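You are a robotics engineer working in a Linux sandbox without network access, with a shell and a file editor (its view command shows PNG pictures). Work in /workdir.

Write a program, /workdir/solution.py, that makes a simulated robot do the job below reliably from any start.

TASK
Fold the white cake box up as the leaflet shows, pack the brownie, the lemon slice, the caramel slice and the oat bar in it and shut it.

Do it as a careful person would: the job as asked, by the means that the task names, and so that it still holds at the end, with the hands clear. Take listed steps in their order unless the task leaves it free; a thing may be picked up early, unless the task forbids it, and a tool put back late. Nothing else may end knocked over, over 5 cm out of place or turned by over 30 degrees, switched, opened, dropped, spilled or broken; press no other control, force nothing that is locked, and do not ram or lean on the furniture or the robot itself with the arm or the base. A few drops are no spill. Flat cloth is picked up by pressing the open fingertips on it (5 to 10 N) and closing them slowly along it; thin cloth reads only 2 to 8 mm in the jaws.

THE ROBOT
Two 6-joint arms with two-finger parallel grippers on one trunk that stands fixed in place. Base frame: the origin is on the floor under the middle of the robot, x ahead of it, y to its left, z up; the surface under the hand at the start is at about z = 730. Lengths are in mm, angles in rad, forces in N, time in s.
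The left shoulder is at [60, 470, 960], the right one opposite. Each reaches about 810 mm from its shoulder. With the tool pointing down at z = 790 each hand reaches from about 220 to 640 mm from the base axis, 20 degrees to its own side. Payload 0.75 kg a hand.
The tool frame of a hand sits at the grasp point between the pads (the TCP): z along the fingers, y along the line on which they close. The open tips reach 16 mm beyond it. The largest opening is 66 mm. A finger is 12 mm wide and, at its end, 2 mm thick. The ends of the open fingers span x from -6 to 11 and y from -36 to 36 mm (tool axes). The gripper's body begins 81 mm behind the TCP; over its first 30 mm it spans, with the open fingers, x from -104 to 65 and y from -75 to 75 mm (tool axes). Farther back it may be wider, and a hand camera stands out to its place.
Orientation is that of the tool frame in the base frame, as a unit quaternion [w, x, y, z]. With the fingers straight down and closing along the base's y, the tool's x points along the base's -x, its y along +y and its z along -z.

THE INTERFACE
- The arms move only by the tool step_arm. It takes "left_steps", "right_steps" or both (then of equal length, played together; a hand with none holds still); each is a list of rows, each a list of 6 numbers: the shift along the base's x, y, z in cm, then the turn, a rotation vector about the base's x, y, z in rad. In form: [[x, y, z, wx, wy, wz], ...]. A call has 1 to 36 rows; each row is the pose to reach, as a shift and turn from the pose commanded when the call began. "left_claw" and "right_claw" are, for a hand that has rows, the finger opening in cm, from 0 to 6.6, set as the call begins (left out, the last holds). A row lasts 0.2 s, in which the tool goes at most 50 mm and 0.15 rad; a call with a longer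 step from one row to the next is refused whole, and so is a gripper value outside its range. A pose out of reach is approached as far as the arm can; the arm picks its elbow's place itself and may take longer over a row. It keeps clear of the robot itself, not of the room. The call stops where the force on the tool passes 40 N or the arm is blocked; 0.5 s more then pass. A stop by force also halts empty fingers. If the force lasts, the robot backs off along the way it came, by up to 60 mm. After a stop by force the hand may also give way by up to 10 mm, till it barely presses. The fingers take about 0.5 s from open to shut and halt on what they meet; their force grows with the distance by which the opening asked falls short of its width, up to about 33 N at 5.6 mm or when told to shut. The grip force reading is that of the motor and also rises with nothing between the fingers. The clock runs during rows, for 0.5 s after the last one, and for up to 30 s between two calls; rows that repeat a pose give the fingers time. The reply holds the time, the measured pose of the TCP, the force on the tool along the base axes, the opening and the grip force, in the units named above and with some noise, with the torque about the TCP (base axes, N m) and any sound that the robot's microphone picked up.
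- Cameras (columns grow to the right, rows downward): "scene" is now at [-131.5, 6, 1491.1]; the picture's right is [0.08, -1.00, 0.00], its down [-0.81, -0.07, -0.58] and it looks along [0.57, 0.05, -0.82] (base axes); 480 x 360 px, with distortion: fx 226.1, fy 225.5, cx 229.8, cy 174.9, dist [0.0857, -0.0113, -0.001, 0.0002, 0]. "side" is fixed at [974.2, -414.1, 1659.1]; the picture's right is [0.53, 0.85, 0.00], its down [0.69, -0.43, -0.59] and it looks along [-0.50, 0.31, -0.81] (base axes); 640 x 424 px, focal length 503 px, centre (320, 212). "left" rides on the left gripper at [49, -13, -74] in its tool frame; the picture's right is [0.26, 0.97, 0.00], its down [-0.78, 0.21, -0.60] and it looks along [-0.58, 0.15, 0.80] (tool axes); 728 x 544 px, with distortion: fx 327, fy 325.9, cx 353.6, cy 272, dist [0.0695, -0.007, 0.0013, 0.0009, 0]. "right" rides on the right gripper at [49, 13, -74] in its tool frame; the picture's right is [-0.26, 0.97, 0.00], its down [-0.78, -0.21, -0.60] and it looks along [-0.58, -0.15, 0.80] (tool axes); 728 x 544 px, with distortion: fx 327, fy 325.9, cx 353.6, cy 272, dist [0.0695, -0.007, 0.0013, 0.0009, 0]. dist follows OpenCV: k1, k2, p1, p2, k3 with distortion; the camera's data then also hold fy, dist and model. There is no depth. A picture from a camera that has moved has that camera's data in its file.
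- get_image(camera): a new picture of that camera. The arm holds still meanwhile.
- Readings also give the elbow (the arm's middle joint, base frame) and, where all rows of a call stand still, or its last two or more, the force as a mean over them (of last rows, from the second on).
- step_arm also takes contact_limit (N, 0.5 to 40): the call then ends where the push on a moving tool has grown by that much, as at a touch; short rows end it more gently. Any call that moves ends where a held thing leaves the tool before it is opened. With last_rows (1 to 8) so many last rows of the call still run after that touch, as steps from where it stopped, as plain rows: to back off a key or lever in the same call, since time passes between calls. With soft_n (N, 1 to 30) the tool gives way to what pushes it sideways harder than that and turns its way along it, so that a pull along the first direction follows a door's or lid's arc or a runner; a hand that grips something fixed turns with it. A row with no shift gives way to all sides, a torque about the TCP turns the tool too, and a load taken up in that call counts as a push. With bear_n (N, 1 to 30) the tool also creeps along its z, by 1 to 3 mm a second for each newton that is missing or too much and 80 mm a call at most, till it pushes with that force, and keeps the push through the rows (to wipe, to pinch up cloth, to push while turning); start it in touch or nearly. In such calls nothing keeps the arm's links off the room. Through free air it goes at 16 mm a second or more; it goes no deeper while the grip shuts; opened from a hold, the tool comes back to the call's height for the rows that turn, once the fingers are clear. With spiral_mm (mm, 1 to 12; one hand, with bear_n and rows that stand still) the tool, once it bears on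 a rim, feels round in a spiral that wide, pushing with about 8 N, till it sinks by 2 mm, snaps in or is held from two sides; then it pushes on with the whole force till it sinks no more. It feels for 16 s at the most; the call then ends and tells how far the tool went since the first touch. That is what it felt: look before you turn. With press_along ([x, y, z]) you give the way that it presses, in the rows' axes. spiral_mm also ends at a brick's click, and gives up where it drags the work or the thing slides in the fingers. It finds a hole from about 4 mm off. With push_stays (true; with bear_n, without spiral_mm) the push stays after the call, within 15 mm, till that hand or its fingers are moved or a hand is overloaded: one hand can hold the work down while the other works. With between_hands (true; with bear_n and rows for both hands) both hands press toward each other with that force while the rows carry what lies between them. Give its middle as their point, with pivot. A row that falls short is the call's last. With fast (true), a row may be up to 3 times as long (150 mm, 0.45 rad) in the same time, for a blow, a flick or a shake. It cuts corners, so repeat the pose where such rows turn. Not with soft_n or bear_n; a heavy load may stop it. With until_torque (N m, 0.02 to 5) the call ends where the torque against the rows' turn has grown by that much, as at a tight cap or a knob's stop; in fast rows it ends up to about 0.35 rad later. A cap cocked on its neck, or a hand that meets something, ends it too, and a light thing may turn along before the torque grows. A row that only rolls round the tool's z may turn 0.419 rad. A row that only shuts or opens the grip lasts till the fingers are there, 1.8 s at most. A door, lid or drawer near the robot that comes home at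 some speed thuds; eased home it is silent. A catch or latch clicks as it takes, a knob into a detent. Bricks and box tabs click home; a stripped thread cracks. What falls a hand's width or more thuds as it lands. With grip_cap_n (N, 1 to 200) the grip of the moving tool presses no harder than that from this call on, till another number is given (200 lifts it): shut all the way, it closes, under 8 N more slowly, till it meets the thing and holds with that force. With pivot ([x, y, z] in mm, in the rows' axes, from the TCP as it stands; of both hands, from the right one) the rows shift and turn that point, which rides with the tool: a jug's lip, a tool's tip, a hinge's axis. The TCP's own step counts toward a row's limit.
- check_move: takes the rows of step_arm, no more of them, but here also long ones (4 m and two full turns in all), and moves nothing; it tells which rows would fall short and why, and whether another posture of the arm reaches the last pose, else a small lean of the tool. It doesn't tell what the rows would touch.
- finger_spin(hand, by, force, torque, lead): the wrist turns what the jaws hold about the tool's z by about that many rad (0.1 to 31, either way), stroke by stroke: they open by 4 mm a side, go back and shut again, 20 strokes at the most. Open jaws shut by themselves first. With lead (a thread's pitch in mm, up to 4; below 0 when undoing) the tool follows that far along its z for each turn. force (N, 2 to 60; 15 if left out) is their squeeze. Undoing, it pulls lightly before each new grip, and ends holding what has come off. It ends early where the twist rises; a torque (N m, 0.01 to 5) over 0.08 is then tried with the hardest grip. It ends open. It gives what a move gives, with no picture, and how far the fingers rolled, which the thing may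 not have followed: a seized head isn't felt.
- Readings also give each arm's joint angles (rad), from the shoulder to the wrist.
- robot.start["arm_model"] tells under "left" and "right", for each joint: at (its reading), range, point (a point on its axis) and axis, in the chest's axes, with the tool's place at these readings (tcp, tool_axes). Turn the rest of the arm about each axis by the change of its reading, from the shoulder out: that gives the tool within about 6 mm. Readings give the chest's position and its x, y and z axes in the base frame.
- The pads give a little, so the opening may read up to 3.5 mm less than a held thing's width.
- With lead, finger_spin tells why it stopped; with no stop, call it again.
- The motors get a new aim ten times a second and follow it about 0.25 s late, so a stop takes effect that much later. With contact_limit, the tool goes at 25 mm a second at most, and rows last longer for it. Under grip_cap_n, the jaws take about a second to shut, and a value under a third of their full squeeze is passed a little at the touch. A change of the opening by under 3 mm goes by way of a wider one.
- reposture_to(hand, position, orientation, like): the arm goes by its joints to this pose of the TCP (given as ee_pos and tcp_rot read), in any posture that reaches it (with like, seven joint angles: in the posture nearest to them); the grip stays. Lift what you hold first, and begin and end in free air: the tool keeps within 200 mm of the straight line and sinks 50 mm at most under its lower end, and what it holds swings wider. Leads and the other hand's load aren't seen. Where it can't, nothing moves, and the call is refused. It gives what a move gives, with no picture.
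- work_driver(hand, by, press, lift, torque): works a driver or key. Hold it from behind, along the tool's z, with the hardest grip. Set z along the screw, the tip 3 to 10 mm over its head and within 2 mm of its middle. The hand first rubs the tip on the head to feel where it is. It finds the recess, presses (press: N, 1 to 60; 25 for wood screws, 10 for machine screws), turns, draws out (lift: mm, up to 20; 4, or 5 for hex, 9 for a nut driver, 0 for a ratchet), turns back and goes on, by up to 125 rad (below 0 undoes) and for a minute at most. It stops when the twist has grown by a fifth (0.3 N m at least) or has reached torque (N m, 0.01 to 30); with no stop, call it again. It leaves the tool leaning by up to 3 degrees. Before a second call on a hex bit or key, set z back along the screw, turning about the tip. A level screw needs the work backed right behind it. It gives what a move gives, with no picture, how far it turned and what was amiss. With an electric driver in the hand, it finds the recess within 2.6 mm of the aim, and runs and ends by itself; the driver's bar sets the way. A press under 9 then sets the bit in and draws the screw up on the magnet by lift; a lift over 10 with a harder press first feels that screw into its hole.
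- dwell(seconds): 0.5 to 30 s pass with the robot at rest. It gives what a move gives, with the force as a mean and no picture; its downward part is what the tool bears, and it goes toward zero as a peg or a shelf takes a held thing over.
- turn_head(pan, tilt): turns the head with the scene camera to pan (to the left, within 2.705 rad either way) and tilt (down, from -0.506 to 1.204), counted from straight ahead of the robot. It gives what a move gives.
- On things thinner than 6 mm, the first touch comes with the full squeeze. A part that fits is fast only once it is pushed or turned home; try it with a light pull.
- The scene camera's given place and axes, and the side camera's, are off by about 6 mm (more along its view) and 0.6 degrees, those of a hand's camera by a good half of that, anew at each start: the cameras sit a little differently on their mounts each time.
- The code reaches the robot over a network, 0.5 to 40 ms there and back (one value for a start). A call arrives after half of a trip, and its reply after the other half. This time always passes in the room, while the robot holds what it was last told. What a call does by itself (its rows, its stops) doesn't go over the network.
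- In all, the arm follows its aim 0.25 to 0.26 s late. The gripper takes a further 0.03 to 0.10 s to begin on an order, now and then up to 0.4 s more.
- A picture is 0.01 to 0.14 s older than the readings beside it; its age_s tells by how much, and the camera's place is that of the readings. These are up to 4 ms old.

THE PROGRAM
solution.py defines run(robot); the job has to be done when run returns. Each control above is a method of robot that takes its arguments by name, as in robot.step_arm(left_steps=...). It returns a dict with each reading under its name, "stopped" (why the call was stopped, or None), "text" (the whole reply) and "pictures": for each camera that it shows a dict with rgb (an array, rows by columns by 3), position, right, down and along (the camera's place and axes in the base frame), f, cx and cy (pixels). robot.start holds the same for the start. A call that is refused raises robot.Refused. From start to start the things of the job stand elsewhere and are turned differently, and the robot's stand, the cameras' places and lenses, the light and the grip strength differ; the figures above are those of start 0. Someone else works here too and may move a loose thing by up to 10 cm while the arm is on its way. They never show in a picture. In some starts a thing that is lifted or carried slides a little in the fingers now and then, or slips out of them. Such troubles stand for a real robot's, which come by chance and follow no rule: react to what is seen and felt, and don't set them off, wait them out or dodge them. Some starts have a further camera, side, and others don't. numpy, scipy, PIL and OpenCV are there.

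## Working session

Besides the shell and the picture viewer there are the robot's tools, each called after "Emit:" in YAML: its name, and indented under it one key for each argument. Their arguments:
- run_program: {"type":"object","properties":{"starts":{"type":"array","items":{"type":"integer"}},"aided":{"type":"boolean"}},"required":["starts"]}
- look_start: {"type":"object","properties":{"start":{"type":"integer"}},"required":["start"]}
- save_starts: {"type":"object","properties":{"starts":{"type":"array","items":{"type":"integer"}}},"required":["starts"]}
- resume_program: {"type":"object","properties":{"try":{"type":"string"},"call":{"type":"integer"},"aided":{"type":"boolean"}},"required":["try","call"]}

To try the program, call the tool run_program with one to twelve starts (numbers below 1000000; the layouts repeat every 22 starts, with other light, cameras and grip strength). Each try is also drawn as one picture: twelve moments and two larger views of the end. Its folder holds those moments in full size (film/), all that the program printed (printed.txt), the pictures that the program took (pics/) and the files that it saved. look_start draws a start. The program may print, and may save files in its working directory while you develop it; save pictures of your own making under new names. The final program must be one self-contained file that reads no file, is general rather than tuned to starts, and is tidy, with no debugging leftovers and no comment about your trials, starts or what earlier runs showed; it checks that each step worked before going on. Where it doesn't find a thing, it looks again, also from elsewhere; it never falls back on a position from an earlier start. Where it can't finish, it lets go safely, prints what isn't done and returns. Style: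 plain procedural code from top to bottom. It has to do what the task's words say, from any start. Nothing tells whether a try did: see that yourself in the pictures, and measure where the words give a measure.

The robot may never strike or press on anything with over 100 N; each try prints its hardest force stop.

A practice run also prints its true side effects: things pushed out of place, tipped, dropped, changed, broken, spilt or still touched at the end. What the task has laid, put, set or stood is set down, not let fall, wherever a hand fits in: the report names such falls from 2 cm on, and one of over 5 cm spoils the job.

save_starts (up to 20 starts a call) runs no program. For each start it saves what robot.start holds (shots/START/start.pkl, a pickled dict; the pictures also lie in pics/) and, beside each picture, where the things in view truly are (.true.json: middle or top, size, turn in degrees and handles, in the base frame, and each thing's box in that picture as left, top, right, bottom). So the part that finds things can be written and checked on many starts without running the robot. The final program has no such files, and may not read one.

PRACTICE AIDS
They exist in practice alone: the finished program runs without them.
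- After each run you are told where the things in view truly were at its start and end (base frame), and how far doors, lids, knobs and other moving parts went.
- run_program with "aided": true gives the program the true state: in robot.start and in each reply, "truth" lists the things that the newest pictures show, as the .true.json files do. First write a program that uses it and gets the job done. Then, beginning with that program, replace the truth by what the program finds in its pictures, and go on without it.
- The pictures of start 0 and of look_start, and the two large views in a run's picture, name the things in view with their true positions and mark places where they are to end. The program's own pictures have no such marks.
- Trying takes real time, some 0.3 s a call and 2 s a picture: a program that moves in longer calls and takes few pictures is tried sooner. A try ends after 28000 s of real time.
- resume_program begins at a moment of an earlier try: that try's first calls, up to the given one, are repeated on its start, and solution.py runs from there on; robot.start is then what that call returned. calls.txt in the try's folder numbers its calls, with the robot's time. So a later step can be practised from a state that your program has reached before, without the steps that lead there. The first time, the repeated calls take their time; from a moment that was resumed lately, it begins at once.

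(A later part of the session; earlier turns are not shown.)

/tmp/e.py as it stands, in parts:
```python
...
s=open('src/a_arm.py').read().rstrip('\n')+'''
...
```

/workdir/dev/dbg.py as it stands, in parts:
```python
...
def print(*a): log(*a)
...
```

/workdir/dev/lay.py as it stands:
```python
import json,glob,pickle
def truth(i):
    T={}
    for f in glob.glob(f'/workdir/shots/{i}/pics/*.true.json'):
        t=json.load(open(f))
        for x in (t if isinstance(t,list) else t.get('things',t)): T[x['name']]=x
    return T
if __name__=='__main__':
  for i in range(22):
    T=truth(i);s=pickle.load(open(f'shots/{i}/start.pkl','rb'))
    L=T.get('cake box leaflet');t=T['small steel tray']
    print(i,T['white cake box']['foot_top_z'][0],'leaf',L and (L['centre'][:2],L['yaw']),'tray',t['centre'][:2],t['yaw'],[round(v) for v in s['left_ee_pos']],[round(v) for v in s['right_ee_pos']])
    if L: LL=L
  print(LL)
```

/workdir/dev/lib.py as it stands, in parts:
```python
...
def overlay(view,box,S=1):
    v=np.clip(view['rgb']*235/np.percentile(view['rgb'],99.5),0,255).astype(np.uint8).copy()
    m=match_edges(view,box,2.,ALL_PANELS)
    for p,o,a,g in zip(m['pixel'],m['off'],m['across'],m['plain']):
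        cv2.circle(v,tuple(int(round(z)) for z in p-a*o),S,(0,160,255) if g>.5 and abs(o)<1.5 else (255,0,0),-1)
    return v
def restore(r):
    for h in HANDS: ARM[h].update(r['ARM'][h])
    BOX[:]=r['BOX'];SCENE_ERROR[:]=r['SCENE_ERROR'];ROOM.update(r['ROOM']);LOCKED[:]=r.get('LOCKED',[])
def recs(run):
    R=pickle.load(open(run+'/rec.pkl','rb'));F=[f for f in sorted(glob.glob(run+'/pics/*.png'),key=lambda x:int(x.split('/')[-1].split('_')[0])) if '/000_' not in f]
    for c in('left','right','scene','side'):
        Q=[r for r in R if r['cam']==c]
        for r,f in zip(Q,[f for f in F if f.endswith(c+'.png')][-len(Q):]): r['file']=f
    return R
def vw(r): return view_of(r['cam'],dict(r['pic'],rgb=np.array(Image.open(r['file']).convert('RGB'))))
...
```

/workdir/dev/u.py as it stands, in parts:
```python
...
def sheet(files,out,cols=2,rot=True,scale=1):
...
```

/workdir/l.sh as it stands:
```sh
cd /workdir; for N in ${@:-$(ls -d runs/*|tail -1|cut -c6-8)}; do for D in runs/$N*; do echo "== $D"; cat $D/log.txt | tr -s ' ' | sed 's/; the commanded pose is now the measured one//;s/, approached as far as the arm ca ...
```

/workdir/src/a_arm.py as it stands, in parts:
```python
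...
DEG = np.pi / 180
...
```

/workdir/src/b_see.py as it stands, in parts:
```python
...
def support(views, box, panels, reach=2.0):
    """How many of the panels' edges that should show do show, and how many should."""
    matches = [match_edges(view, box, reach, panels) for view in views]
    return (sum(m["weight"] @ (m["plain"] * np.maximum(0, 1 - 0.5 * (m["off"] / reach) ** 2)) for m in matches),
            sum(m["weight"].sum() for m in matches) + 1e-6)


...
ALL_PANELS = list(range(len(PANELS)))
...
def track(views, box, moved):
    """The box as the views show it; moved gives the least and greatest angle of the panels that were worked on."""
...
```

```bash
cd /workdir; ./l.sh; python3 - <<'E'
import sys;sys.path.insert(0,'dev')
from lib import *
ims=[]
for run,ns in(('220',(291,)),('223',(270,)),('222',(345,)),('223',(316,))):
  for r in recs('runs/095_start'+run):
    if r['n'] in ns:
        restore(r);v=vw(r);b,d,seen=track([v],r['guess'],r['moved']);ims.append(overlay(seen[0],b,2));print(run,r['n'],b[:-2]/DEG,b[-2:],r['guess'][-2:],d[-2:],support(seen,b,ALL_PANELS),r['truth'].get('white cake box',{}).get('centre'))
sheet(ims,'/tmp/s.png',2,scale=.75)
E
```

```text
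== runs/098_start223
332: l [568.7 321.8 129.5] w65.5 g0.1 F[-10.6 2.6 0.4]
333: cake err brownie [ 2.9 -5.3 -0.4] 110
334: every row is in reach
334: 720 583 every row is in reach
335: every row is in reach
335: 725 587 every row is in reach
336: every row is in reach
336: 730 592 every row is in reach
337: left hand would fall short: row 1 (row 1: joint 2 at its end (1 is at the shoulder); short by 6.0 mm and 0.017 rad; no clear posture reaches the last pose from here; it does with the tool turned by [0
337: 735 597 left hand would fall short: row 1 (row 1: joint 2 at its end (1 is at the shoulder); short by 6.0 mm and 0.017
338: left hand would fall short: row 1 (row 1: joint 2 at its end (1 is at the shoulder); short by 13.0 mm and 0.035 rad; no clear posture reaches the last pose from here; it does with the tool turned by [
338: 740 602 left hand would fall short: row 1 (row 1: joint 2 at its end (1 is at the shoulder); short by 13.0 mm and 0.03
339: left hand would fall short: row 1 (row 1: joint 2 at its end (1 is at the shoulder); short by 22.0 mm and 0.07 rad; no clear posture reaches the last pose from here; it does with the tool turned by [0
339: 745 606 left hand would fall short: row 1 (row 1: joint 2 at its end (1 is at the shoulder); short by 22.0 mm and 0.07
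340: left hand would fall short: row 1 (row 1: joint 2 at its end (1 is at the shoulder); short by 30.0 mm and 0.087 rad; no clear posture reaches the last pose from here; it does with the tool turned by [
340: 750 611 left hand would fall short: row 1 (row 1: joint 2 at its end (1 is at the shoulder); short by 30.0 mm and 0.08
341: left hand would fall short: row 1 (row 1: joint 2 at its end (1 is at the shoulder); short by 39.0 mm and 0.105 rad; no clear posture reaches the last pose from here; it does with the tool turned by [
341: 755 616 left hand would fall short: row 1 (row 1: joint 2 at its end (1 is at the shoulder); short by 39.0 mm and 0.10
342: left hand would fall short: row 1 (row 1: joint 2 at its end (1 is at the shoulder); short by 47.0 mm and 0.122 rad; no clear posture reaches the last pose from here)
342: 760 621 left hand would fall short: row 1 (row 1: joint 2 at its end (1 is at the shoulder); short by 47.0 mm and 0.12
342: grasp 358.59999999999997 (33, 0) 49.0 14.9 [ 4. -54.5 0. ]
343: l [685.3 278.3 70.4] w65.5 g0.1 F[ 1.8 -0.1 3.3]
344: cake err brownie [ 2.9 -6.6 0.4] 14
344: grasp 359.4 (33, 0) 49.0 14.9 [ 4. -54.5 0. ]
345: l [714. 272.6 41.9] w65.5 g0.1 F[-14.4 3.9 2.8]
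346: cake err brownie [ 3.2 -6.3 -0.4] 5
347: left hand out of reach: row 7 (row 7: joint 2 at its end (1 is at the shoulder); short by 6.0 mm and 0.0 rad)
347: l [732.5 272.4 13.3] w65.5 g0.1 F[-16.3 5.7 2.5]
347: FAIL out of reach
220 291 [-2.2 89.5 80.  99.  -1.2  2.2 31.9 89.4 90.  91.  95.8 88.4 90.  82.5 98.5] [403.9 -58. ] [404.3 -57.4] [1.5 0.6] (np.float64(41.92739982680896), np.float64(52.000001)) [404.0, -56.0, 731.0]
223 270 [ -1.2  89.5  80.   99.   -3.2   4.4  60.   89.5  90.   88.8  96.1  88.7  90.   86.3 101.5] [405.9 -59.6] [406.6 -59.9] [1.6 0.6] (np.float64(50.29803289863763), np.float64(53.644405003189526)) [404.0, -56.0, 731.0]
222 345 [ -0.2  89.5  80.   99.   -2.7   4.3  61.8  89.4  90.   86.9  91.6  90.7  90.   85.4 101.2] [380.  -35.7] [380. -45.] [0.6 0.4] (np.float64(104.47005512712809), np.float64(206.86096748974782)) [376.0, -40.0, 732.0]
223 316 [ -0.   89.5  80.   99.   30.3   0.3  59.8  89.1  90.   88.8  89.5  88.7  90.   87.  107.9] [377.6 -38.5] [382.3 -46.4] [0.7 0.5] (np.float64(113.64781207510393), np.float64(189.74251566548648)) [376.0, -37.0, 731.0]
```

View /tmp/s.png

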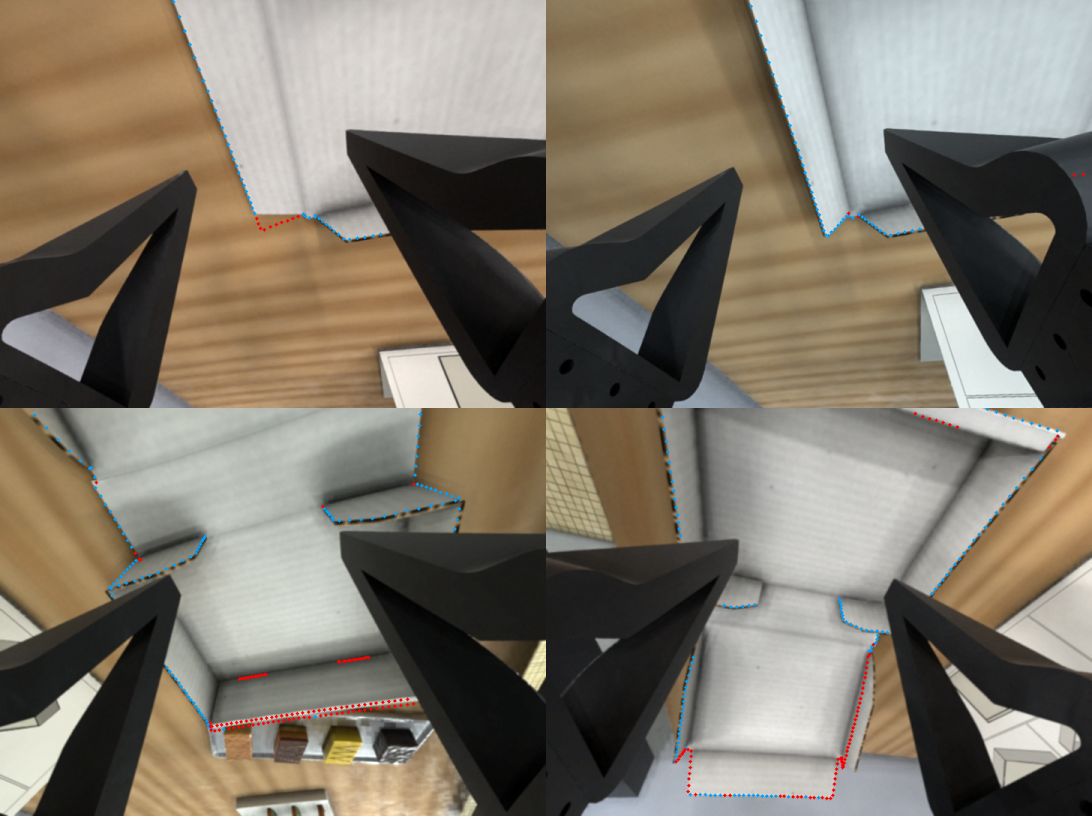

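```bash
cd /workdir && wc -l src/*.py && cat src/a_arm.py
```

```text
  267 src/a_arm.py
  358 src/b_see.py
  150 src/c_cal.py
   60 src/d_cake.py
  174 src/e_work.py
  249 src/f_fold.py
  171 src/g_pack.py
   81 src/h_run.py
 1510 total
"""Fold the cake box, pack the four cakes in it and shut it.

Lengths are in mm and angles in rad. A hand's pose is the point midway between the
ends of its fingers together with the rotation matrix of its tool frame.
"""
import itertools
import re

import cv2
import numpy as np
from scipy.ndimage import gaussian_filter, map_coordinates
from scipy.spatial.transform import Rotation

DEG = np.pi / 180
EX, EY, EZ = np.eye(3)
HANDS = ("left", "right")
SIGN = {"left": 1.0, "right": -1.0}
TABLE = 730.0


class GiveUp(Exception):
    """A step could not be finished."""


class Stopped(Exception):
    """The robot cut a move short."""


def vec(*values):
    return np.array(values, float)


def unit(v):
    return v / np.linalg.norm(v)


def wrap(angle):
    return (angle + np.pi) % (2 * np.pi) - np.pi


def rot(vector):
    return cv2.Rodrigues(np.asarray(vector, float))[0]


def rotvec(matrix):
    return Rotation.from_matrix(matrix).as_rotvec()


def rot_y(angle):
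    c, s = np.cos(angle), np.sin(angle)
    return np.array([[c, 0, s], [0, 1, 0], [-s, 0, c]])


def rot_z(angle):
    c, s = np.cos(angle), np.sin(angle)
    return np.array([[c, -s, 0], [s, c, 0], [0, 0, 1]])


# ---------------------------------------------------------------- the arms

SHOULDER = {hand: vec(60, 470 * SIGN[hand], 960) for hand in HANDS}
UPPER_ARM = vec(59.55, 0, 300)
FOREARM = 300.0
WRIST_TO_TCP = 200.0
TIP = vec(4, 0, 16)
STIFFNESS = vec(80, 230, 230, 30, 60, 15)
DOWN = np.diag([-1.0, 1, -1])

# Corners of the hand, from the fingertips in the tool's axes.
HAND_CORNERS = np.array([(x, way * y, z) for way in (1, -1) for x, y, z in (
    (0, 36, 0), (0, 75, -97), (62, 40, -77), (-108, 25, -97), (-108, 25, -150), (0, 50, -250))], float)

# Per arm: its readings, the pose last aimed at and the one commanded for it, and how far the
# true joints (offset) and the camera (mount) are from the read ones.
ARM = {hand: {"offset": np.zeros(6), "mount": np.zeros(6)} for hand in HANDS}
SOUNDS = []


def forward(hand, q):
    """The pose of a hand at the joint angles q."""
    upper = rot_z(q[0]) @ rot_y(q[1])
    fore = upper @ rot_y(q[2])
    tool = fore @ rot_z(q[3]) @ rot_y(q[4]) @ rot_z(q[5])
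    wrist = SHOULDER[hand] + upper @ UPPER_ARM + fore[:, 2] * FOREARM
    return wrist + tool @ (TIP + EZ * WRIST_TO_TCP), tool


def inverse(hand, point, tool):
    """The joint angles for a pose, with the elbow up and the wrist bent down."""
    wrist = point - tool @ (TIP + EZ * WRIST_TO_TCP) - SHOULDER[hand]
    upper, crook = np.linalg.norm(UPPER_ARM), np.arctan2(UPPER_ARM[0], UPPER_ARM[2])
    bend = np.arccos(np.clip((wrist @ wrist - upper**2 - FOREARM**2) / (2 * upper * FOREARM), -1, 1))
    heading = np.arctan2(wrist[1], wrist[0])
    lean = (np.arctan2(np.hypot(wrist[0], wrist[1]), wrist[2])
            - np.arctan2(FOREARM * np.sin(bend), upper + FOREARM * np.cos(bend)))
    m = (rot_z(heading) @ rot_y(lean + bend)).T @ tool
    return vec(heading, lean - crook, bend + crook, np.arctan2(m[1, 2], m[0, 2]),
               np.arccos(np.clip(m[2, 2], -1, 1)), np.arctan2(m[2, 1], -m[2, 0]))


def slack(q):
    """How far the joints sag beyond their command, and the half width of their dead band."""
    fore = rot_y(q[1] + q[2])
    wrist = fore @ rot_z(q[3])
    along = (wrist @ rot_y(q[4]))[:, 2]
    moment = vec(-along[1], along[0], 0)
    sag = vec(0, 0.987 * np.sin(q[1] + 0.196) + 0.55 * fore[0, 2] + 0.05 * along[0],
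              0.527 * fore[0, 2] + 0.2 * along[0], 0.6 * moment @ fore[:, 2],
              0.3 * moment @ wrist[:, 1] + 0.05, 0)
    band = vec(0.233, 0.231 + 0.431 * sag[1], 0.487, 0.11, 0.11, 0.37)
    return sag * DEG, band * DEG


def read(reply):
    """Takes the readings of a reply over."""
    for hand in HANDS:
        w, x, y, z = reply[hand + "_tcp_rot"]
        tool = Rotation.from_quat([x, y, z, w]).as_matrix()
        ARM[hand]["q"] = inverse(hand, reply[hand + "_ee_pos"] + tool @ TIP, tool)
        ARM[hand]["width"] = reply[hand + "_width"]
        ARM[hand]["force"] = np.array(reply[hand + "_wrist_force"])
        ARM[hand]["torque"] = np.array(reply[hand + "_torque"])
        ARM[hand]["grip"] = reply[hand + "_grip_force"]
    SOUNDS.extend(line for line in reply["text"].splitlines() if "heard" in line)


def pose_of(hand):
    """Where a hand truly is."""
    return forward(hand, ARM[hand]["q"] + ARM[hand]["offset"])


def jacobian(hand, q):
    """How far the fingertips go (m) and turn (rad) for each rad of each joint."""
    point, tool = forward(hand, q)
    moved = [forward(hand, q + step) for step in np.eye(6) * 1e-5]
    return np.array([np.r_[(p - point) / 1000, rotvec(r @ tool.T)] for p, r in moved]).T * 1e5


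def commands_for(hand, poses):
    """The poses to command so that the hand, for all its sag and friction, follows the given ones.

    A third item in a pose is the force with which the fingertips are to push there.
    """
    arm = ARM[hand]
    sag, band = slack(arm["q"])
    lead = np.clip(wrap(inverse(hand, *arm["command"]) + sag - arm["q"]) / band, -1, 1)
    last = arm["q"]
    commands = []
    for pose in poses:
        q = inverse(hand, *pose[:2]) - arm["offset"]
        sag, band = slack(q)
        lead = np.clip(lead + wrap(q - last) / (0.12 * band + 0.02 * DEG), -1, 1)
        strain = jacobian(hand, q).T @ pose[2] / STIFFNESS if len(pose) > 2 else 0
        commands.append(forward(hand, q - sag + lead * band + strain))
        last = q
    return commands


def rows_between(starts, goals, step, turn):
    """Evenly spaced poses of each hand from its start to its goal."""
    rows = 1 + int(max(max(np.linalg.norm(goals[hand][0] - starts[hand][0]) / step,
                           np.linalg.norm(rotvec(goals[hand][1] @ starts[hand][1].T)) / turn) for hand in goals))
    return [{hand: between(starts[hand], goals[hand], (row + 1) / rows) for hand in goals} for row in range(rows)]


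def halted(hands):
    """Notes that a stop has put these hands' commands about where they stood."""
    for hand in hands:
        ARM[hand]["command"] = forward(hand, ARM[hand]["q"] - 0.6 * slack(ARM[hand]["q"])[0])
        ARM[hand]["aim"] = pose_of(hand)
        ARM[hand]["unsure"] = True


def play(robot, paths, claws=None, carrying=False, **options):
    """Takes the hands through their poses, one pose a row; claws are openings in mm.

    Unless carrying, the move goes on if something slips from the fingers, as card does when it is stroked.
    """
    goals = [dict(zip(paths, poses)) for poses in zip(*(commands_for(hand, paths[hand]) for hand in paths))]
    openings = {hand + "_claw": claws[hand] / 10 for hand in paths if hand in (claws or {})}
    aims = {hand: paths[hand][-1] if hand in paths else ARM[hand]["aim"] for hand in HANDS}
    while goals:
        hands = list(goals[0])
        rows = [{hand: ARM[hand]["command"] for hand in hands}]
        for goal in goals:
            rows += rows_between(rows[-1], goal, 45, 0.14)
        rows, goals, steps = rows[1:37], rows[37:], {}
        for hand in hands:
            point, tool = ARM[hand]["command"]
            steps[hand + "_steps"] = [np.r_[(p - r @ TIP - point + tool @ TIP) / 10, rotvec(r @ tool.T)].tolist()
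                                      for p, r, _ in (row[hand] for row in rows)]
        reply = robot.step_arm(**steps, **openings, **options)
        read(reply)
        openings, stop = {}, reply["stopped"] or ""
        for hand in hands:
            ARM[hand]["command"], ARM[hand]["aim"] = rows[-1][hand][:2], aims[hand]
        if "left the tool" in stop and not carrying:
            goals = [{hand: goal.get(hand, ARM[hand]["command"]) for hand in HANDS}
                     for goal in rows[int(re.search(r"\d+", stop).group()) - 1:] + goals]
            halted(HANDS)
        elif stop or "out of reach" in reply["text"]:
            halted([hand for hand in HANDS if stop or hand + " hand out of reach" in reply["text"]])
            raise Stopped(stop or "out of reach")


def between(a, b, share):
    pushes = [pose[2] if len(pose) > 2 else np.zeros(6) for pose in (a, b)]
    return (a[0] + (b[0] - a[0]) * share, rot(rotvec(b[1] @ a[1].T) * share) @ a[1],
            pushes[0] + (pushes[1] - pushes[0]) * share)


def move(robot, ways, step=25.0, claws=None, **options):
    """Takes the hands through their waypoints in lockstep, by at most step mm a row."""
    paths = {hand: [] for hand in ways}
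    last = {hand: ARM[hand]["aim"] for hand in ways}
    for index in range(max(len(way) for way in ways.values())):
        goal = {hand: way[min(index, len(way) - 1)] for hand, way in ways.items()}
        rows = 1 + int(max(max(np.linalg.norm(goal[hand][0] - last[hand][0]) / step,
                               np.linalg.norm(rotvec(goal[hand][1] @ last[hand][1].T)) / 0.09)
                           for hand in ways))
        for hand in ways:
            paths[hand] += [between(last[hand], goal[hand], (row + 1) / rows) for row in range(rows)]
        last = goal
    play(robot, paths, claws, **options)


def raised(pose, height):
    """The pose, lifted if need be to this height over the table."""
    return vec(*pose[0][:2], max(pose[0][2], TABLE + height)), pose[1]


def travel(robot, goals, height=0, claws=None):
    """Takes the hands through free air to their poses: up to the height, across as the joints turn, and down."""
    ways = {}
    for hand, goal in goals.items():
        start, end = raised(ARM[hand]["aim"], height), raised(goal, height)
        joints = np.linspace(inverse(hand, *start), inverse(hand, *end), 6)[1:-1]
        heights = np.linspace(start[0][2], end[0][2], 6)[1:-1] - TABLE
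        ways[hand] = [start] + [raised(forward(hand, q), z) for q, z in zip(joints, heights)] + [end, goal, goal]
    move(robot, ways, 35, claws)


def tool_frame(heading, lean, roll):
    """Fingers that lean from straight down toward a heading, rolled about themselves (degrees)."""
    return rot_z(heading * DEG) @ rot_y(-lean * DEG) @ rot_z(roll * DEG) @ DOWN


def stretch(hand, point, tool):
    """How far the wrist is from the shoulder at a pose."""
    return np.linalg.norm(point - tool @ (TIP + EZ * WRIST_TO_TCP) - SHOULDER[hand])


def parked(hand):
    """A pose that leaves the scene camera's view of the table free."""
    return vec(380, 400 * SIGN[hand], TABLE + 240), DOWN


def reset_arms(robot):
    """Sends the arms to their parked poses by their joints, after which their commanded poses are known."""
    for hand in HANDS:
        point, tool = parked(hand)
        x, y, z, w = Rotation.from_matrix(tool).as_quat()
        joints = np.insert(inverse(hand, point, tool) * np.where((1, 0, 0, 1, 0, 1), -SIGN[hand], 1), 2, 0)
        read(robot.reposture_to(hand=hand, position=(point - tool @ TIP).tolist(), orientation=[w, x, y, z],
                                like=joints.tolist()))
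        ARM[hand].update(command=(point, tool), aim=pose_of(hand), unsure=False)
```

```bash
cd /workdir && cat src/b_see.py
```

```text
# ---------------------------------------------------------------- the cameras

# How far the scene camera is shifted and turned from where it is said to be.
SCENE_ERROR = np.zeros(6)


def stated_pose(picture):
    axes = np.transpose([picture["right"], picture["down"], picture["along"]])
    return np.array(picture["position"], float), Rotation.from_matrix(axes).as_matrix()


def seat_cameras(start):
    """Notes where each hand's camera is said to sit on its tool."""
    for hand in HANDS:
        position, axes = stated_pose(start["pictures"][hand])
        point, tool = forward(hand, ARM[hand]["q"])
        ARM[hand]["seat"] = tool.T @ (position - point), tool.T @ axes


def view_of(camera, picture):
    """A picture with its camera's true pose, how much card each pixel shows and what the hands hide."""
    position, axes = stated_pose(picture)
    rgb = gaussian_filter(np.asarray(picture["rgb"], np.float32), (0.7, 0.7, 0))
    view = {"camera": camera, "rgb": rgb, "position": position, "axes": axes,
            "focal": vec(picture["f"], picture.get("fy", picture["f"])),
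            "centre": vec(picture["cx"], picture["cy"]), "dist": picture.get("dist", np.zeros(5))}
    if camera in HANDS:
        view["seat"] = ARM[camera]["seat"]
        tool = axes @ view["seat"][1].T
        view["q"] = inverse(camera, position - tool @ view["seat"][0], tool)
        view["position"], view["axes"] = camera_pose(view, ARM[camera]["offset"], ARM[camera]["mount"])
    else:
        view = nudged(view, SCENE_ERROR)
    light = rgb.max(axis=2) / np.percentile(rgb.max(axis=2), 97)
    blueness = rgb[..., 2] / (rgb[..., 0] + 1)
    wooden = (abs(blueness - 0.53) < 0.14) & (abs(rgb[..., 1] / (rgb[..., 0] + 1) - 0.78) < 0.1) & (light > 0.4)
    view["wood"] = np.median(np.vstack([rgb[wooden], (80, 64, 44)]), axis=0)
    wood = view["wood"][2] / view["wood"][0]
    card = rgb[..., 2] - wood * rgb[..., 0]
    view["card"] = card / ((1 - wood) * np.percentile(rgb[..., 1], 97))
    view["grey"] = np.clip((blueness / wood - 1.2) / 0.5, 0, 1)
    size = 9 if camera in HANDS else 3
    dark = cv2.morphologyEx((light < 0.3).astype(np.uint8), cv2.MORPH_OPEN, np.ones((size, size)))
    view["hidden"] = cv2.dilate(dark, np.ones((size, size)))
    return view


def take(robot, camera):
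    return view_of(camera, robot.get_image(camera=camera)["pictures"][camera])


def camera_pose(view, offset, mount):
    point, tool = forward(view["camera"], view["q"] + offset)
    return point + tool @ (view["seat"][0] + mount[:3]), tool @ rot(mount[3:]) @ view["seat"][1]


def nudged(view, change):
    return dict(view, position=view["position"] + change[:3], axes=rot(change[3:]) @ view["axes"])


def project(view, points):
    """The pixels at which points show; those behind the camera fall far outside the picture."""
    local = (points - view["position"]) @ view["axes"]
    flat = np.clip(local[..., :2] / np.maximum(local[..., 2:], 1e-3), -1.7, 1.7)
    x, y = flat[..., 0], flat[..., 1]
    k1, k2, p1, p2, k3 = view["dist"]
    r = x * x + y * y
    gain = 1 + r * (k1 + r * (k2 + r * k3))
    return view["centre"] + view["focal"] * np.stack([x * gain + 2 * p1 * x * y + p2 * (r + 2 * x * x),
                                                      y * gain + p1 * (r + 2 * y * y) + 2 * p2 * x * y], -1)


def sample(image, pixels, outside=0.0):
    return map_coordinates(image, [pixels[..., 1], pixels[..., 0]], order=1, cval=outside)


def settle(residuals, state, rounds=1):
    """Least squares by Gauss-Newton steps; gives the new state and its covariance."""
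    for _ in range(rounds):
        now = residuals(state)
        slope = np.array([residuals(state + step) - now for step in np.eye(len(state)) * 1e-3]).T * 1e3
        covariance = np.linalg.inv(slope.T @ slope)
        state = state - covariance @ slope.T @ now
    return state, covariance


# ---------------------------------------------------------------- the box's shape

# The box's frame has its origin under the middle of the base, x across the side walls and
# y toward the front wall. Each panel: its name, the panel that it hinges on, a point on that
# crease, the way that it leads off from the crease, and its outline in the flat blank.
BOARD = 2.8
SIDES = {"near": -1.0, "far": 1.0}


def both_halves(*half):
    return list(half) + [(-x, y) for x, y in half[::-1]]


PANELS = [
    ("base", None, (0, 0), (0, 1), both_halves((101.6, -86.5), (101.6, 86.6))),
    ("front", "base", (0, 86.6), (0, 1), both_halves((103.5, 86.6), (103.5, 137.8))),
    ("top", "front", (0, 137.8), (0, 1), both_halves((99.7, 137.8), (99.3, 144.5))),
    ("inner", "top", (0, 144.5), (0, 1),
     both_halves((99.3, 144.5), (96.3, 193.3), (73.7, 193.3), (72, 196), (40, 196), (38.3, 193.3))),
    ("back", "base", (0, -86.5), (0, -1), both_halves((101.8, -137.6), (101.8, -86.5))),
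    ("lid", "back", (0, -137.6), (0, -1), both_halves((98.3, -301.3), (98.3, -137.6))),
    ("flap", "lid", (0, -301.3), (0, -1), both_halves((81, -344.5), (92.3, -301.3)))]
for side, way in SIDES.items():
    PANELS += [(side + name, parent, (way * x, y), (way * out_x, out_y), [(way * u, v) for u, v in outline][::int(way)])
               for name, parent, (x, y), (out_x, out_y), outline in (
        (" wall", "base", (101.6, 0), (1, 0), [(101.6, -83.2), (152.8, -83.2), (152.8, 83.2), (101.6, 83.2)]),
        (" front ear", side + " wall", (0, 83.2), (0, 1),
         [(105.3, 83.2), (150.8, 83.2), (150.8, 123), (141, 142.7), (105.3, 142.7)]),
        (" back ear", side + " wall", (0, -83.2), (0, -1),
         [(105.3, -142), (141, -142), (150.8, -121.7), (150.8, -83.2), (105.3, -83.2)]),
        (" wing", "lid", (97.1, 0), (1, 0), [(98.3, -294), (140.3, -278.3), (140.3, -191.5), (132, -176),
                                             (123.5, -162), (115, -152), (107, -147), (98.3, -144.3)]))]
SLOTS = [[(x, 77), (x, 81.7), (x + 36.5, 81.7), (x + 36.5, 77)] for x in (-74.5, 38)]
INDEX = {panel[0]: index for index, panel in enumerate(PANELS)}

# The box as last seen: the angle of each panel to the one it hinges on, then its x and y.
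# The base's angle is the box's turn on the table.
BOX = np.zeros(len(PANELS) + 2)

# The panels that the tabs hold at their angles.
LOCKED = []


def blank_cell(points):
    """The row and column of the blank's plan in which flat points lie."""
    cells = np.clip(np.nan_to_num(points[..., :2]) * 4 + 1440.5, 0, 2399).astype(int)
    return cells[..., 1], cells[..., 0]


def draw_blank():
    """A plan that tells the panel at each place of the blank, and points along all the panels' edges."""
    plan = np.full((2400, 2400), -1, np.int16)
    outlines = [(index, index, np.array(panel[4], float)) for index, panel in enumerate(PANELS)]
    edges = []
    for index, fill, outline in outlines + [(0, -1, np.array(slot, float)) for slot in SLOTS]:
        cv2.fillPoly(plan, [np.int32(np.transpose(blank_cell(outline)[::-1]))], fill)
        for a, b in zip(outline, np.roll(outline, -1, axis=0)):
            count, along = int(np.linalg.norm(b - a) / 5), unit(b - a)
            edges += [(index, *(a + (b - a) * (i + 0.5) / count), BOARD / 2, along[1], -along[0], 0)
                      for i in range(count)]
    edges = np.array(edges)
    owner, points, normals = edges[:, 0].astype(int), edges[:, 1:4], edges[:, 4:]
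    return plan, owner, points, normals, plan[blank_cell(points + 0.8 * normals)] < 0


PLAN, EDGE_OWNER, EDGE_POINT, EDGE_NORMAL, EDGE_IS_CUT = draw_blank()


def panel_frames(box):
    """The turn and the shift that take each panel from the flat blank to the room."""
    turns, shifts = [rot_z(box[0])], [vec(box[-2], box[-1], TABLE)]
    for angle, (_, parent, crease, out, _) in zip(box[1:], PANELS[1:]):
        turn, crease = turns[INDEX[parent]], vec(*crease, BOARD / 2)
        turns.append(turn @ rot(vec(out[1], -out[0], 0) * angle))
        shifts.append(shifts[INDEX[parent]] + (turn - turns[-1]) @ crease)
    return np.array(turns), np.array(shifts)


def first_hit(frames, origin, targets):
    """At what share of the way from origin to each target a ray first meets the card."""
    turns, shifts = frames
    start = np.einsum("pji,pj->pi", turns, origin - shifts)[:, None]
    rays = (targets - origin) @ turns + 1e-9
    share = (BOARD / 2 - start[..., 2]) / rays[..., 2]
    met = PLAN[blank_cell(start + rays * share[..., None])] == np.arange(len(PANELS))[:, None]
    return np.where(met & (share > 0), share, np.inf).min(axis=0)


def placed(frames, owner, points):
    return np.einsum("nij,nj->ni", frames[0][owner], points) + frames[1][owner]


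def family(names):
    """The panels of these names and all that hang on them."""
    members = [INDEX[name] for name in names]
    for name, parent, *_ in PANELS[1:]:
        if INDEX[parent] in members:
            members.append(INDEX[name])
    return members


# ---------------------------------------------------------------- seeing the box

def match_edges(view, box, reach, panels):
    """Seeks the edges at which the card's white should end, within reach pixels of their places.

    Gives their panels and flat points, the pixels found, the way across each edge, how far off
    and how plain it is there, and its weight.
    """
    frames, eye = panel_frames(box), view["position"]
    chosen = np.isin(EDGE_OWNER, panels)
    owner, flat, out = EDGE_OWNER[chosen], EDGE_POINT[chosen], EDGE_NORMAL[chosen]
    sight = np.einsum("pji,pj->pi", frames[0], eye - frames[1])[owner] - flat
    sight /= np.linalg.norm(sight, axis=1, keepdims=True)
    flat = flat + np.sign(sight[:, 2:]) * EZ * BOARD / 2
    points = placed(frames, owner, flat)
    pixels = project(view, points)
    along = project(view, placed(frames, owner, flat + np.cross(out, EZ))) - pixels + 1e-9
    length = np.linalg.norm(along, axis=1)
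    across = along[:, ::-1] * vec(1, -1) / length[:, None]
    width = np.sum(across * (project(view, placed(frames, owner, flat + out)) - pixels), axis=1)
    across *= np.sign(width)[:, None]
    beyond = placed(frames, owner, flat + out * np.where(EDGE_IS_CUT[chosen], 1, 4 / (abs(sight[:, 2]) + 0.05))[:, None])
    rimmed = EDGE_IS_CUT[chosen] & (np.sum(sight * out, axis=1) > 0.15)
    shown = ((sample(view["hidden"], pixels, 1) == 0) & (abs(width) > 0.08) & (first_hit(frames, eye, points) > 1)
             & (rimmed | np.isinf(first_hit(frames, eye, beyond))))
    pixels, across = pixels[shown], across[shown]
    steps = np.arange(-reach - 1.5, reach + 1.6, 0.5)
    line = pixels[:, None] + across[:, None] * steps[:, None]
    card = sample(view["card"], line)
    drop = (card[:, :-4] - card[:, 4:]) * (sample(view["hidden"], line[:, 4:], 1) == 0)
    peaks = (drop[:, 1:-1] >= drop[:, :-2]) & (drop[:, 1:-1] >= drop[:, 2:])
    best = 1 + np.argmax(peaks * np.tanh(drop[:, 1:-1] / 0.2) * (1 - 0.5 * (steps[3:-3] / reach) ** 2), axis=1)
    before, at, after = (drop[np.arange(len(best)), best + i] for i in (-1, 0, 1))
    off = steps[best + 2] + 0.25 * np.clip((before - after) / np.minimum(before - 2 * at + after, -1e-6), -2, 2)
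    return {"owner": owner[shown], "flat": flat[shown], "pixel": pixels + across * off[:, None], "across": across,
            "off": off, "plain": np.clip((at - 0.04) / 0.1, 0, 1), "weight": np.minimum(length[shown], 1.0)}


def support(views, box, panels, reach=2.0):
    """How many of the panels' edges that should show do show, and how many should."""
    matches = [match_edges(view, box, reach, panels) for view in views]
    return (sum(m["weight"] @ (m["plain"] * np.maximum(0, 1 - 0.5 * (m["off"] / reach) ** 2)) for m in matches),
            sum(m["weight"].sum() for m in matches) + 1e-6)


def fit_edges(views, box, box_spread, camera_spread, reaches, panels):
    """Fits the box and the cameras' poses to the edges, each within about its spread.

    Gives the box, how uncertain its values still are, and the changes of the cameras.
    """
    spread = np.r_[box_spread, np.tile(camera_spread, len(views))]
    free = np.flatnonzero(spread)

    def unpack(state):
        change = np.zeros(len(spread))
        change[free] = state * spread[free]
        return box + change[:len(box)], change[len(box):].reshape(-1, 6)

    def residuals(state):
        guess, changes = unpack(state)
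        frames = panel_frames(guess)
        return np.concatenate([state] + [
            np.sum((project(nudged(view, change), placed(frames, m["owner"], m["flat"])) - m["pixel"]) * m["across"], axis=1)
            for view, change, m in zip(views, changes, matches)])

    state = np.zeros(len(free))
    for reach in reaches:
        guess, changes = unpack(state)
        matches = [match_edges(nudged(view, change), guess, reach, panels) for view, change in zip(views, changes)]
        trust = np.concatenate([m["plain"] * m["weight"] for m in matches])
        for scale in (reach / 2, reach / 4):
            misses = residuals(state)[len(free):]
            weights = np.r_[np.ones(len(free)), np.sqrt(trust / (scale**2 + misses**2))]
            state, covariance = settle(lambda values: weights * residuals(values), state)
    doubt = unpack(np.sqrt(np.diag(covariance)))[0] - box
    return unpack(state)[0], doubt, unpack(state)[1]


ALL_PANELS = list(range(len(PANELS)))
CAMERA_PLAY = vec(0.4, 0.4, 0.4, 0.002, 0.002, 0.002)


def box_spread(shift, fold):
    return np.r_[shift / 200, np.where(np.isin(ALL_PANELS[1:], LOCKED), 0, fold * DEG), shift, shift]


def seek_angles(views, box, moved):
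    """The box with the moved panels at the angles that show best, sought from the base outward."""
    best = [(0, box)]
    for index, (name, (low, high)) in enumerate(moved.items()):
        panels = np.setdiff1d(family([name]), family(list(moved)[index + 1:]))
        trials = []
        for (score, guess), fold in itertools.product(best, np.arange(low, high + 1, 2) * DEG):
            trial = np.where(np.arange(len(box)) == INDEX[name], fold, guess)
            gain = np.dot(support(views, trial, panels, 4.0), (1, -0.35)) - 2 * abs(fold - box[INDEX[name]])
            trials.append((score + gain, trial))
        best = sorted(trials, key=lambda trial: -trial[0])[:8]
    return best[0][1]


def track(views, box, moved):
    """The box as the views show it; moved gives the least and greatest angle of the panels that were worked on."""
    still = np.setdiff1d(ALL_PANELS, family(moved))
    fits = []
    for reaches in ((5, 3), (24, 16, 10, 6, 3)):
        guess = fit_edges(views, box, box_spread(reaches[0] / 3, 2), CAMERA_PLAY * 0, reaches, still)[0]
        guess = seek_angles(views, guess, moved)
        guess, doubt, changes = fit_edges(views, guess, box_spread(3, 3), CAMERA_PLAY, (7, 4, 3), ALL_PANELS)
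        seen = [nudged(view, change) for view, change in zip(views, changes)]
        shown, due = support(seen, guess, ALL_PANELS)
        fits.append((shown - 0.35 * due, guess, doubt, seen))
        if shown > 0.8 * due:
            break
    return max(fits, key=lambda fit: fit[0])[1:]


# The table as a grid of cells, and a patch of such cells round the origin.
CELL = 4.0
GRID = np.dstack(np.meshgrid(np.arange(0, 1000, CELL), np.arange(-800, 800, CELL), TABLE, indexing="ij"))
PATCH = np.dstack(np.meshgrid(np.arange(-95, 96) * CELL, np.arange(-95, 96) * CELL, 0, indexing="ij"))


def seek_shape(view, shapes):
    """Where one of these patches best matches something pale with wood round it: how well, which, and where."""
    pixels = project(view, GRID)
    table = np.float32((2 * sample(view["grey"], pixels) - 1) * (sample(view["hidden"], pixels, 1) == 0))
    found = []
    for index, shape in enumerate(np.float32(shapes)):
        pattern = 2.2 * shape - cv2.erode(shape, np.ones((9, 9))) - cv2.dilate(shape, np.ones((9, 9)))
        pattern /= np.where(pattern > 0, pattern[pattern > 0].sum(), -pattern[pattern < 0].sum())
        scores = cv2.filter2D(table, -1, pattern / 2, borderType=cv2.BORDER_CONSTANT)
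        found.append((scores.max(), index, GRID.reshape(-1, 3)[scores.argmax(), :2]))
    return max(found)


def covered(view, box, cells):
    """Which of these cells the box hides from the camera."""
    return np.isfinite(first_hit(panel_frames(box), view["position"], cells.reshape(-1, 3))).reshape(cells.shape[:2])


def find_box(view, box, turns):
    """Seeks the box all over the table, at each of these turns; None if it doesn't show."""
    score, index, place = seek_shape(view, [covered(view, np.r_[turn, box[1:]], PATCH + vec(*box[-2:], TABLE))
                                            for turn in turns])
    guess = np.r_[turns[index], box[1:-2], place]
    guess = fit_edges([view], guess, box_spread(10, 0), CAMERA_PLAY * 0, (4, 3, 2), ALL_PANELS)[0]
    return guess if score > 0.3 and np.divide(*support([view], guess, ALL_PANELS)) > 0.5 else None


def find_tray(view):
    """The corners of the tray, known by its pale floor round a row of four cakes; None if it doesn't show."""
    turns = np.arange(0, 180, 4) * DEG
    shapes = []
    for turn in turns:
        along, across, _ = np.moveaxis(abs(PATCH @ rot_z(turn)), 2, 0)
        shapes.append((along < 150) & (across < 62) & ((across > 30) | (abs(along % 72 - 36) > 18)))
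    score, index, place = seek_shape(view, shapes)
    corners = np.array([(150, 62, 0), (-150, 62, 0), (-150, -62, 0), (150, -62, 0)]) @ rot_z(-turns[index])
    return corners[:, :2] + place if score > 0.35 else None


def free_depth(view, box, tray):
    """How far ahead the table is free, in front of the robot and to its right."""
    pixels = project(view, GRID)
    known = cv2.fillPoly(np.uint8(covered(view, box, GRID)), [np.int32((tray - GRID[0, 0, :2])[:, ::-1] / CELL)], 1)
    taken = np.uint8((sample(view["grey"], pixels, 1) > 0.5) & (cv2.dilate(known, np.ones((9, 9))) == 0))
    taken = cv2.morphologyEx(taken, cv2.MORPH_OPEN, np.ones((5, 5))) > 0
    x, y = GRID[..., 0], GRID[..., 1]
    return x[taken & (x > 480) & (y > -480) & (y < 120)].min(initial=900)
```

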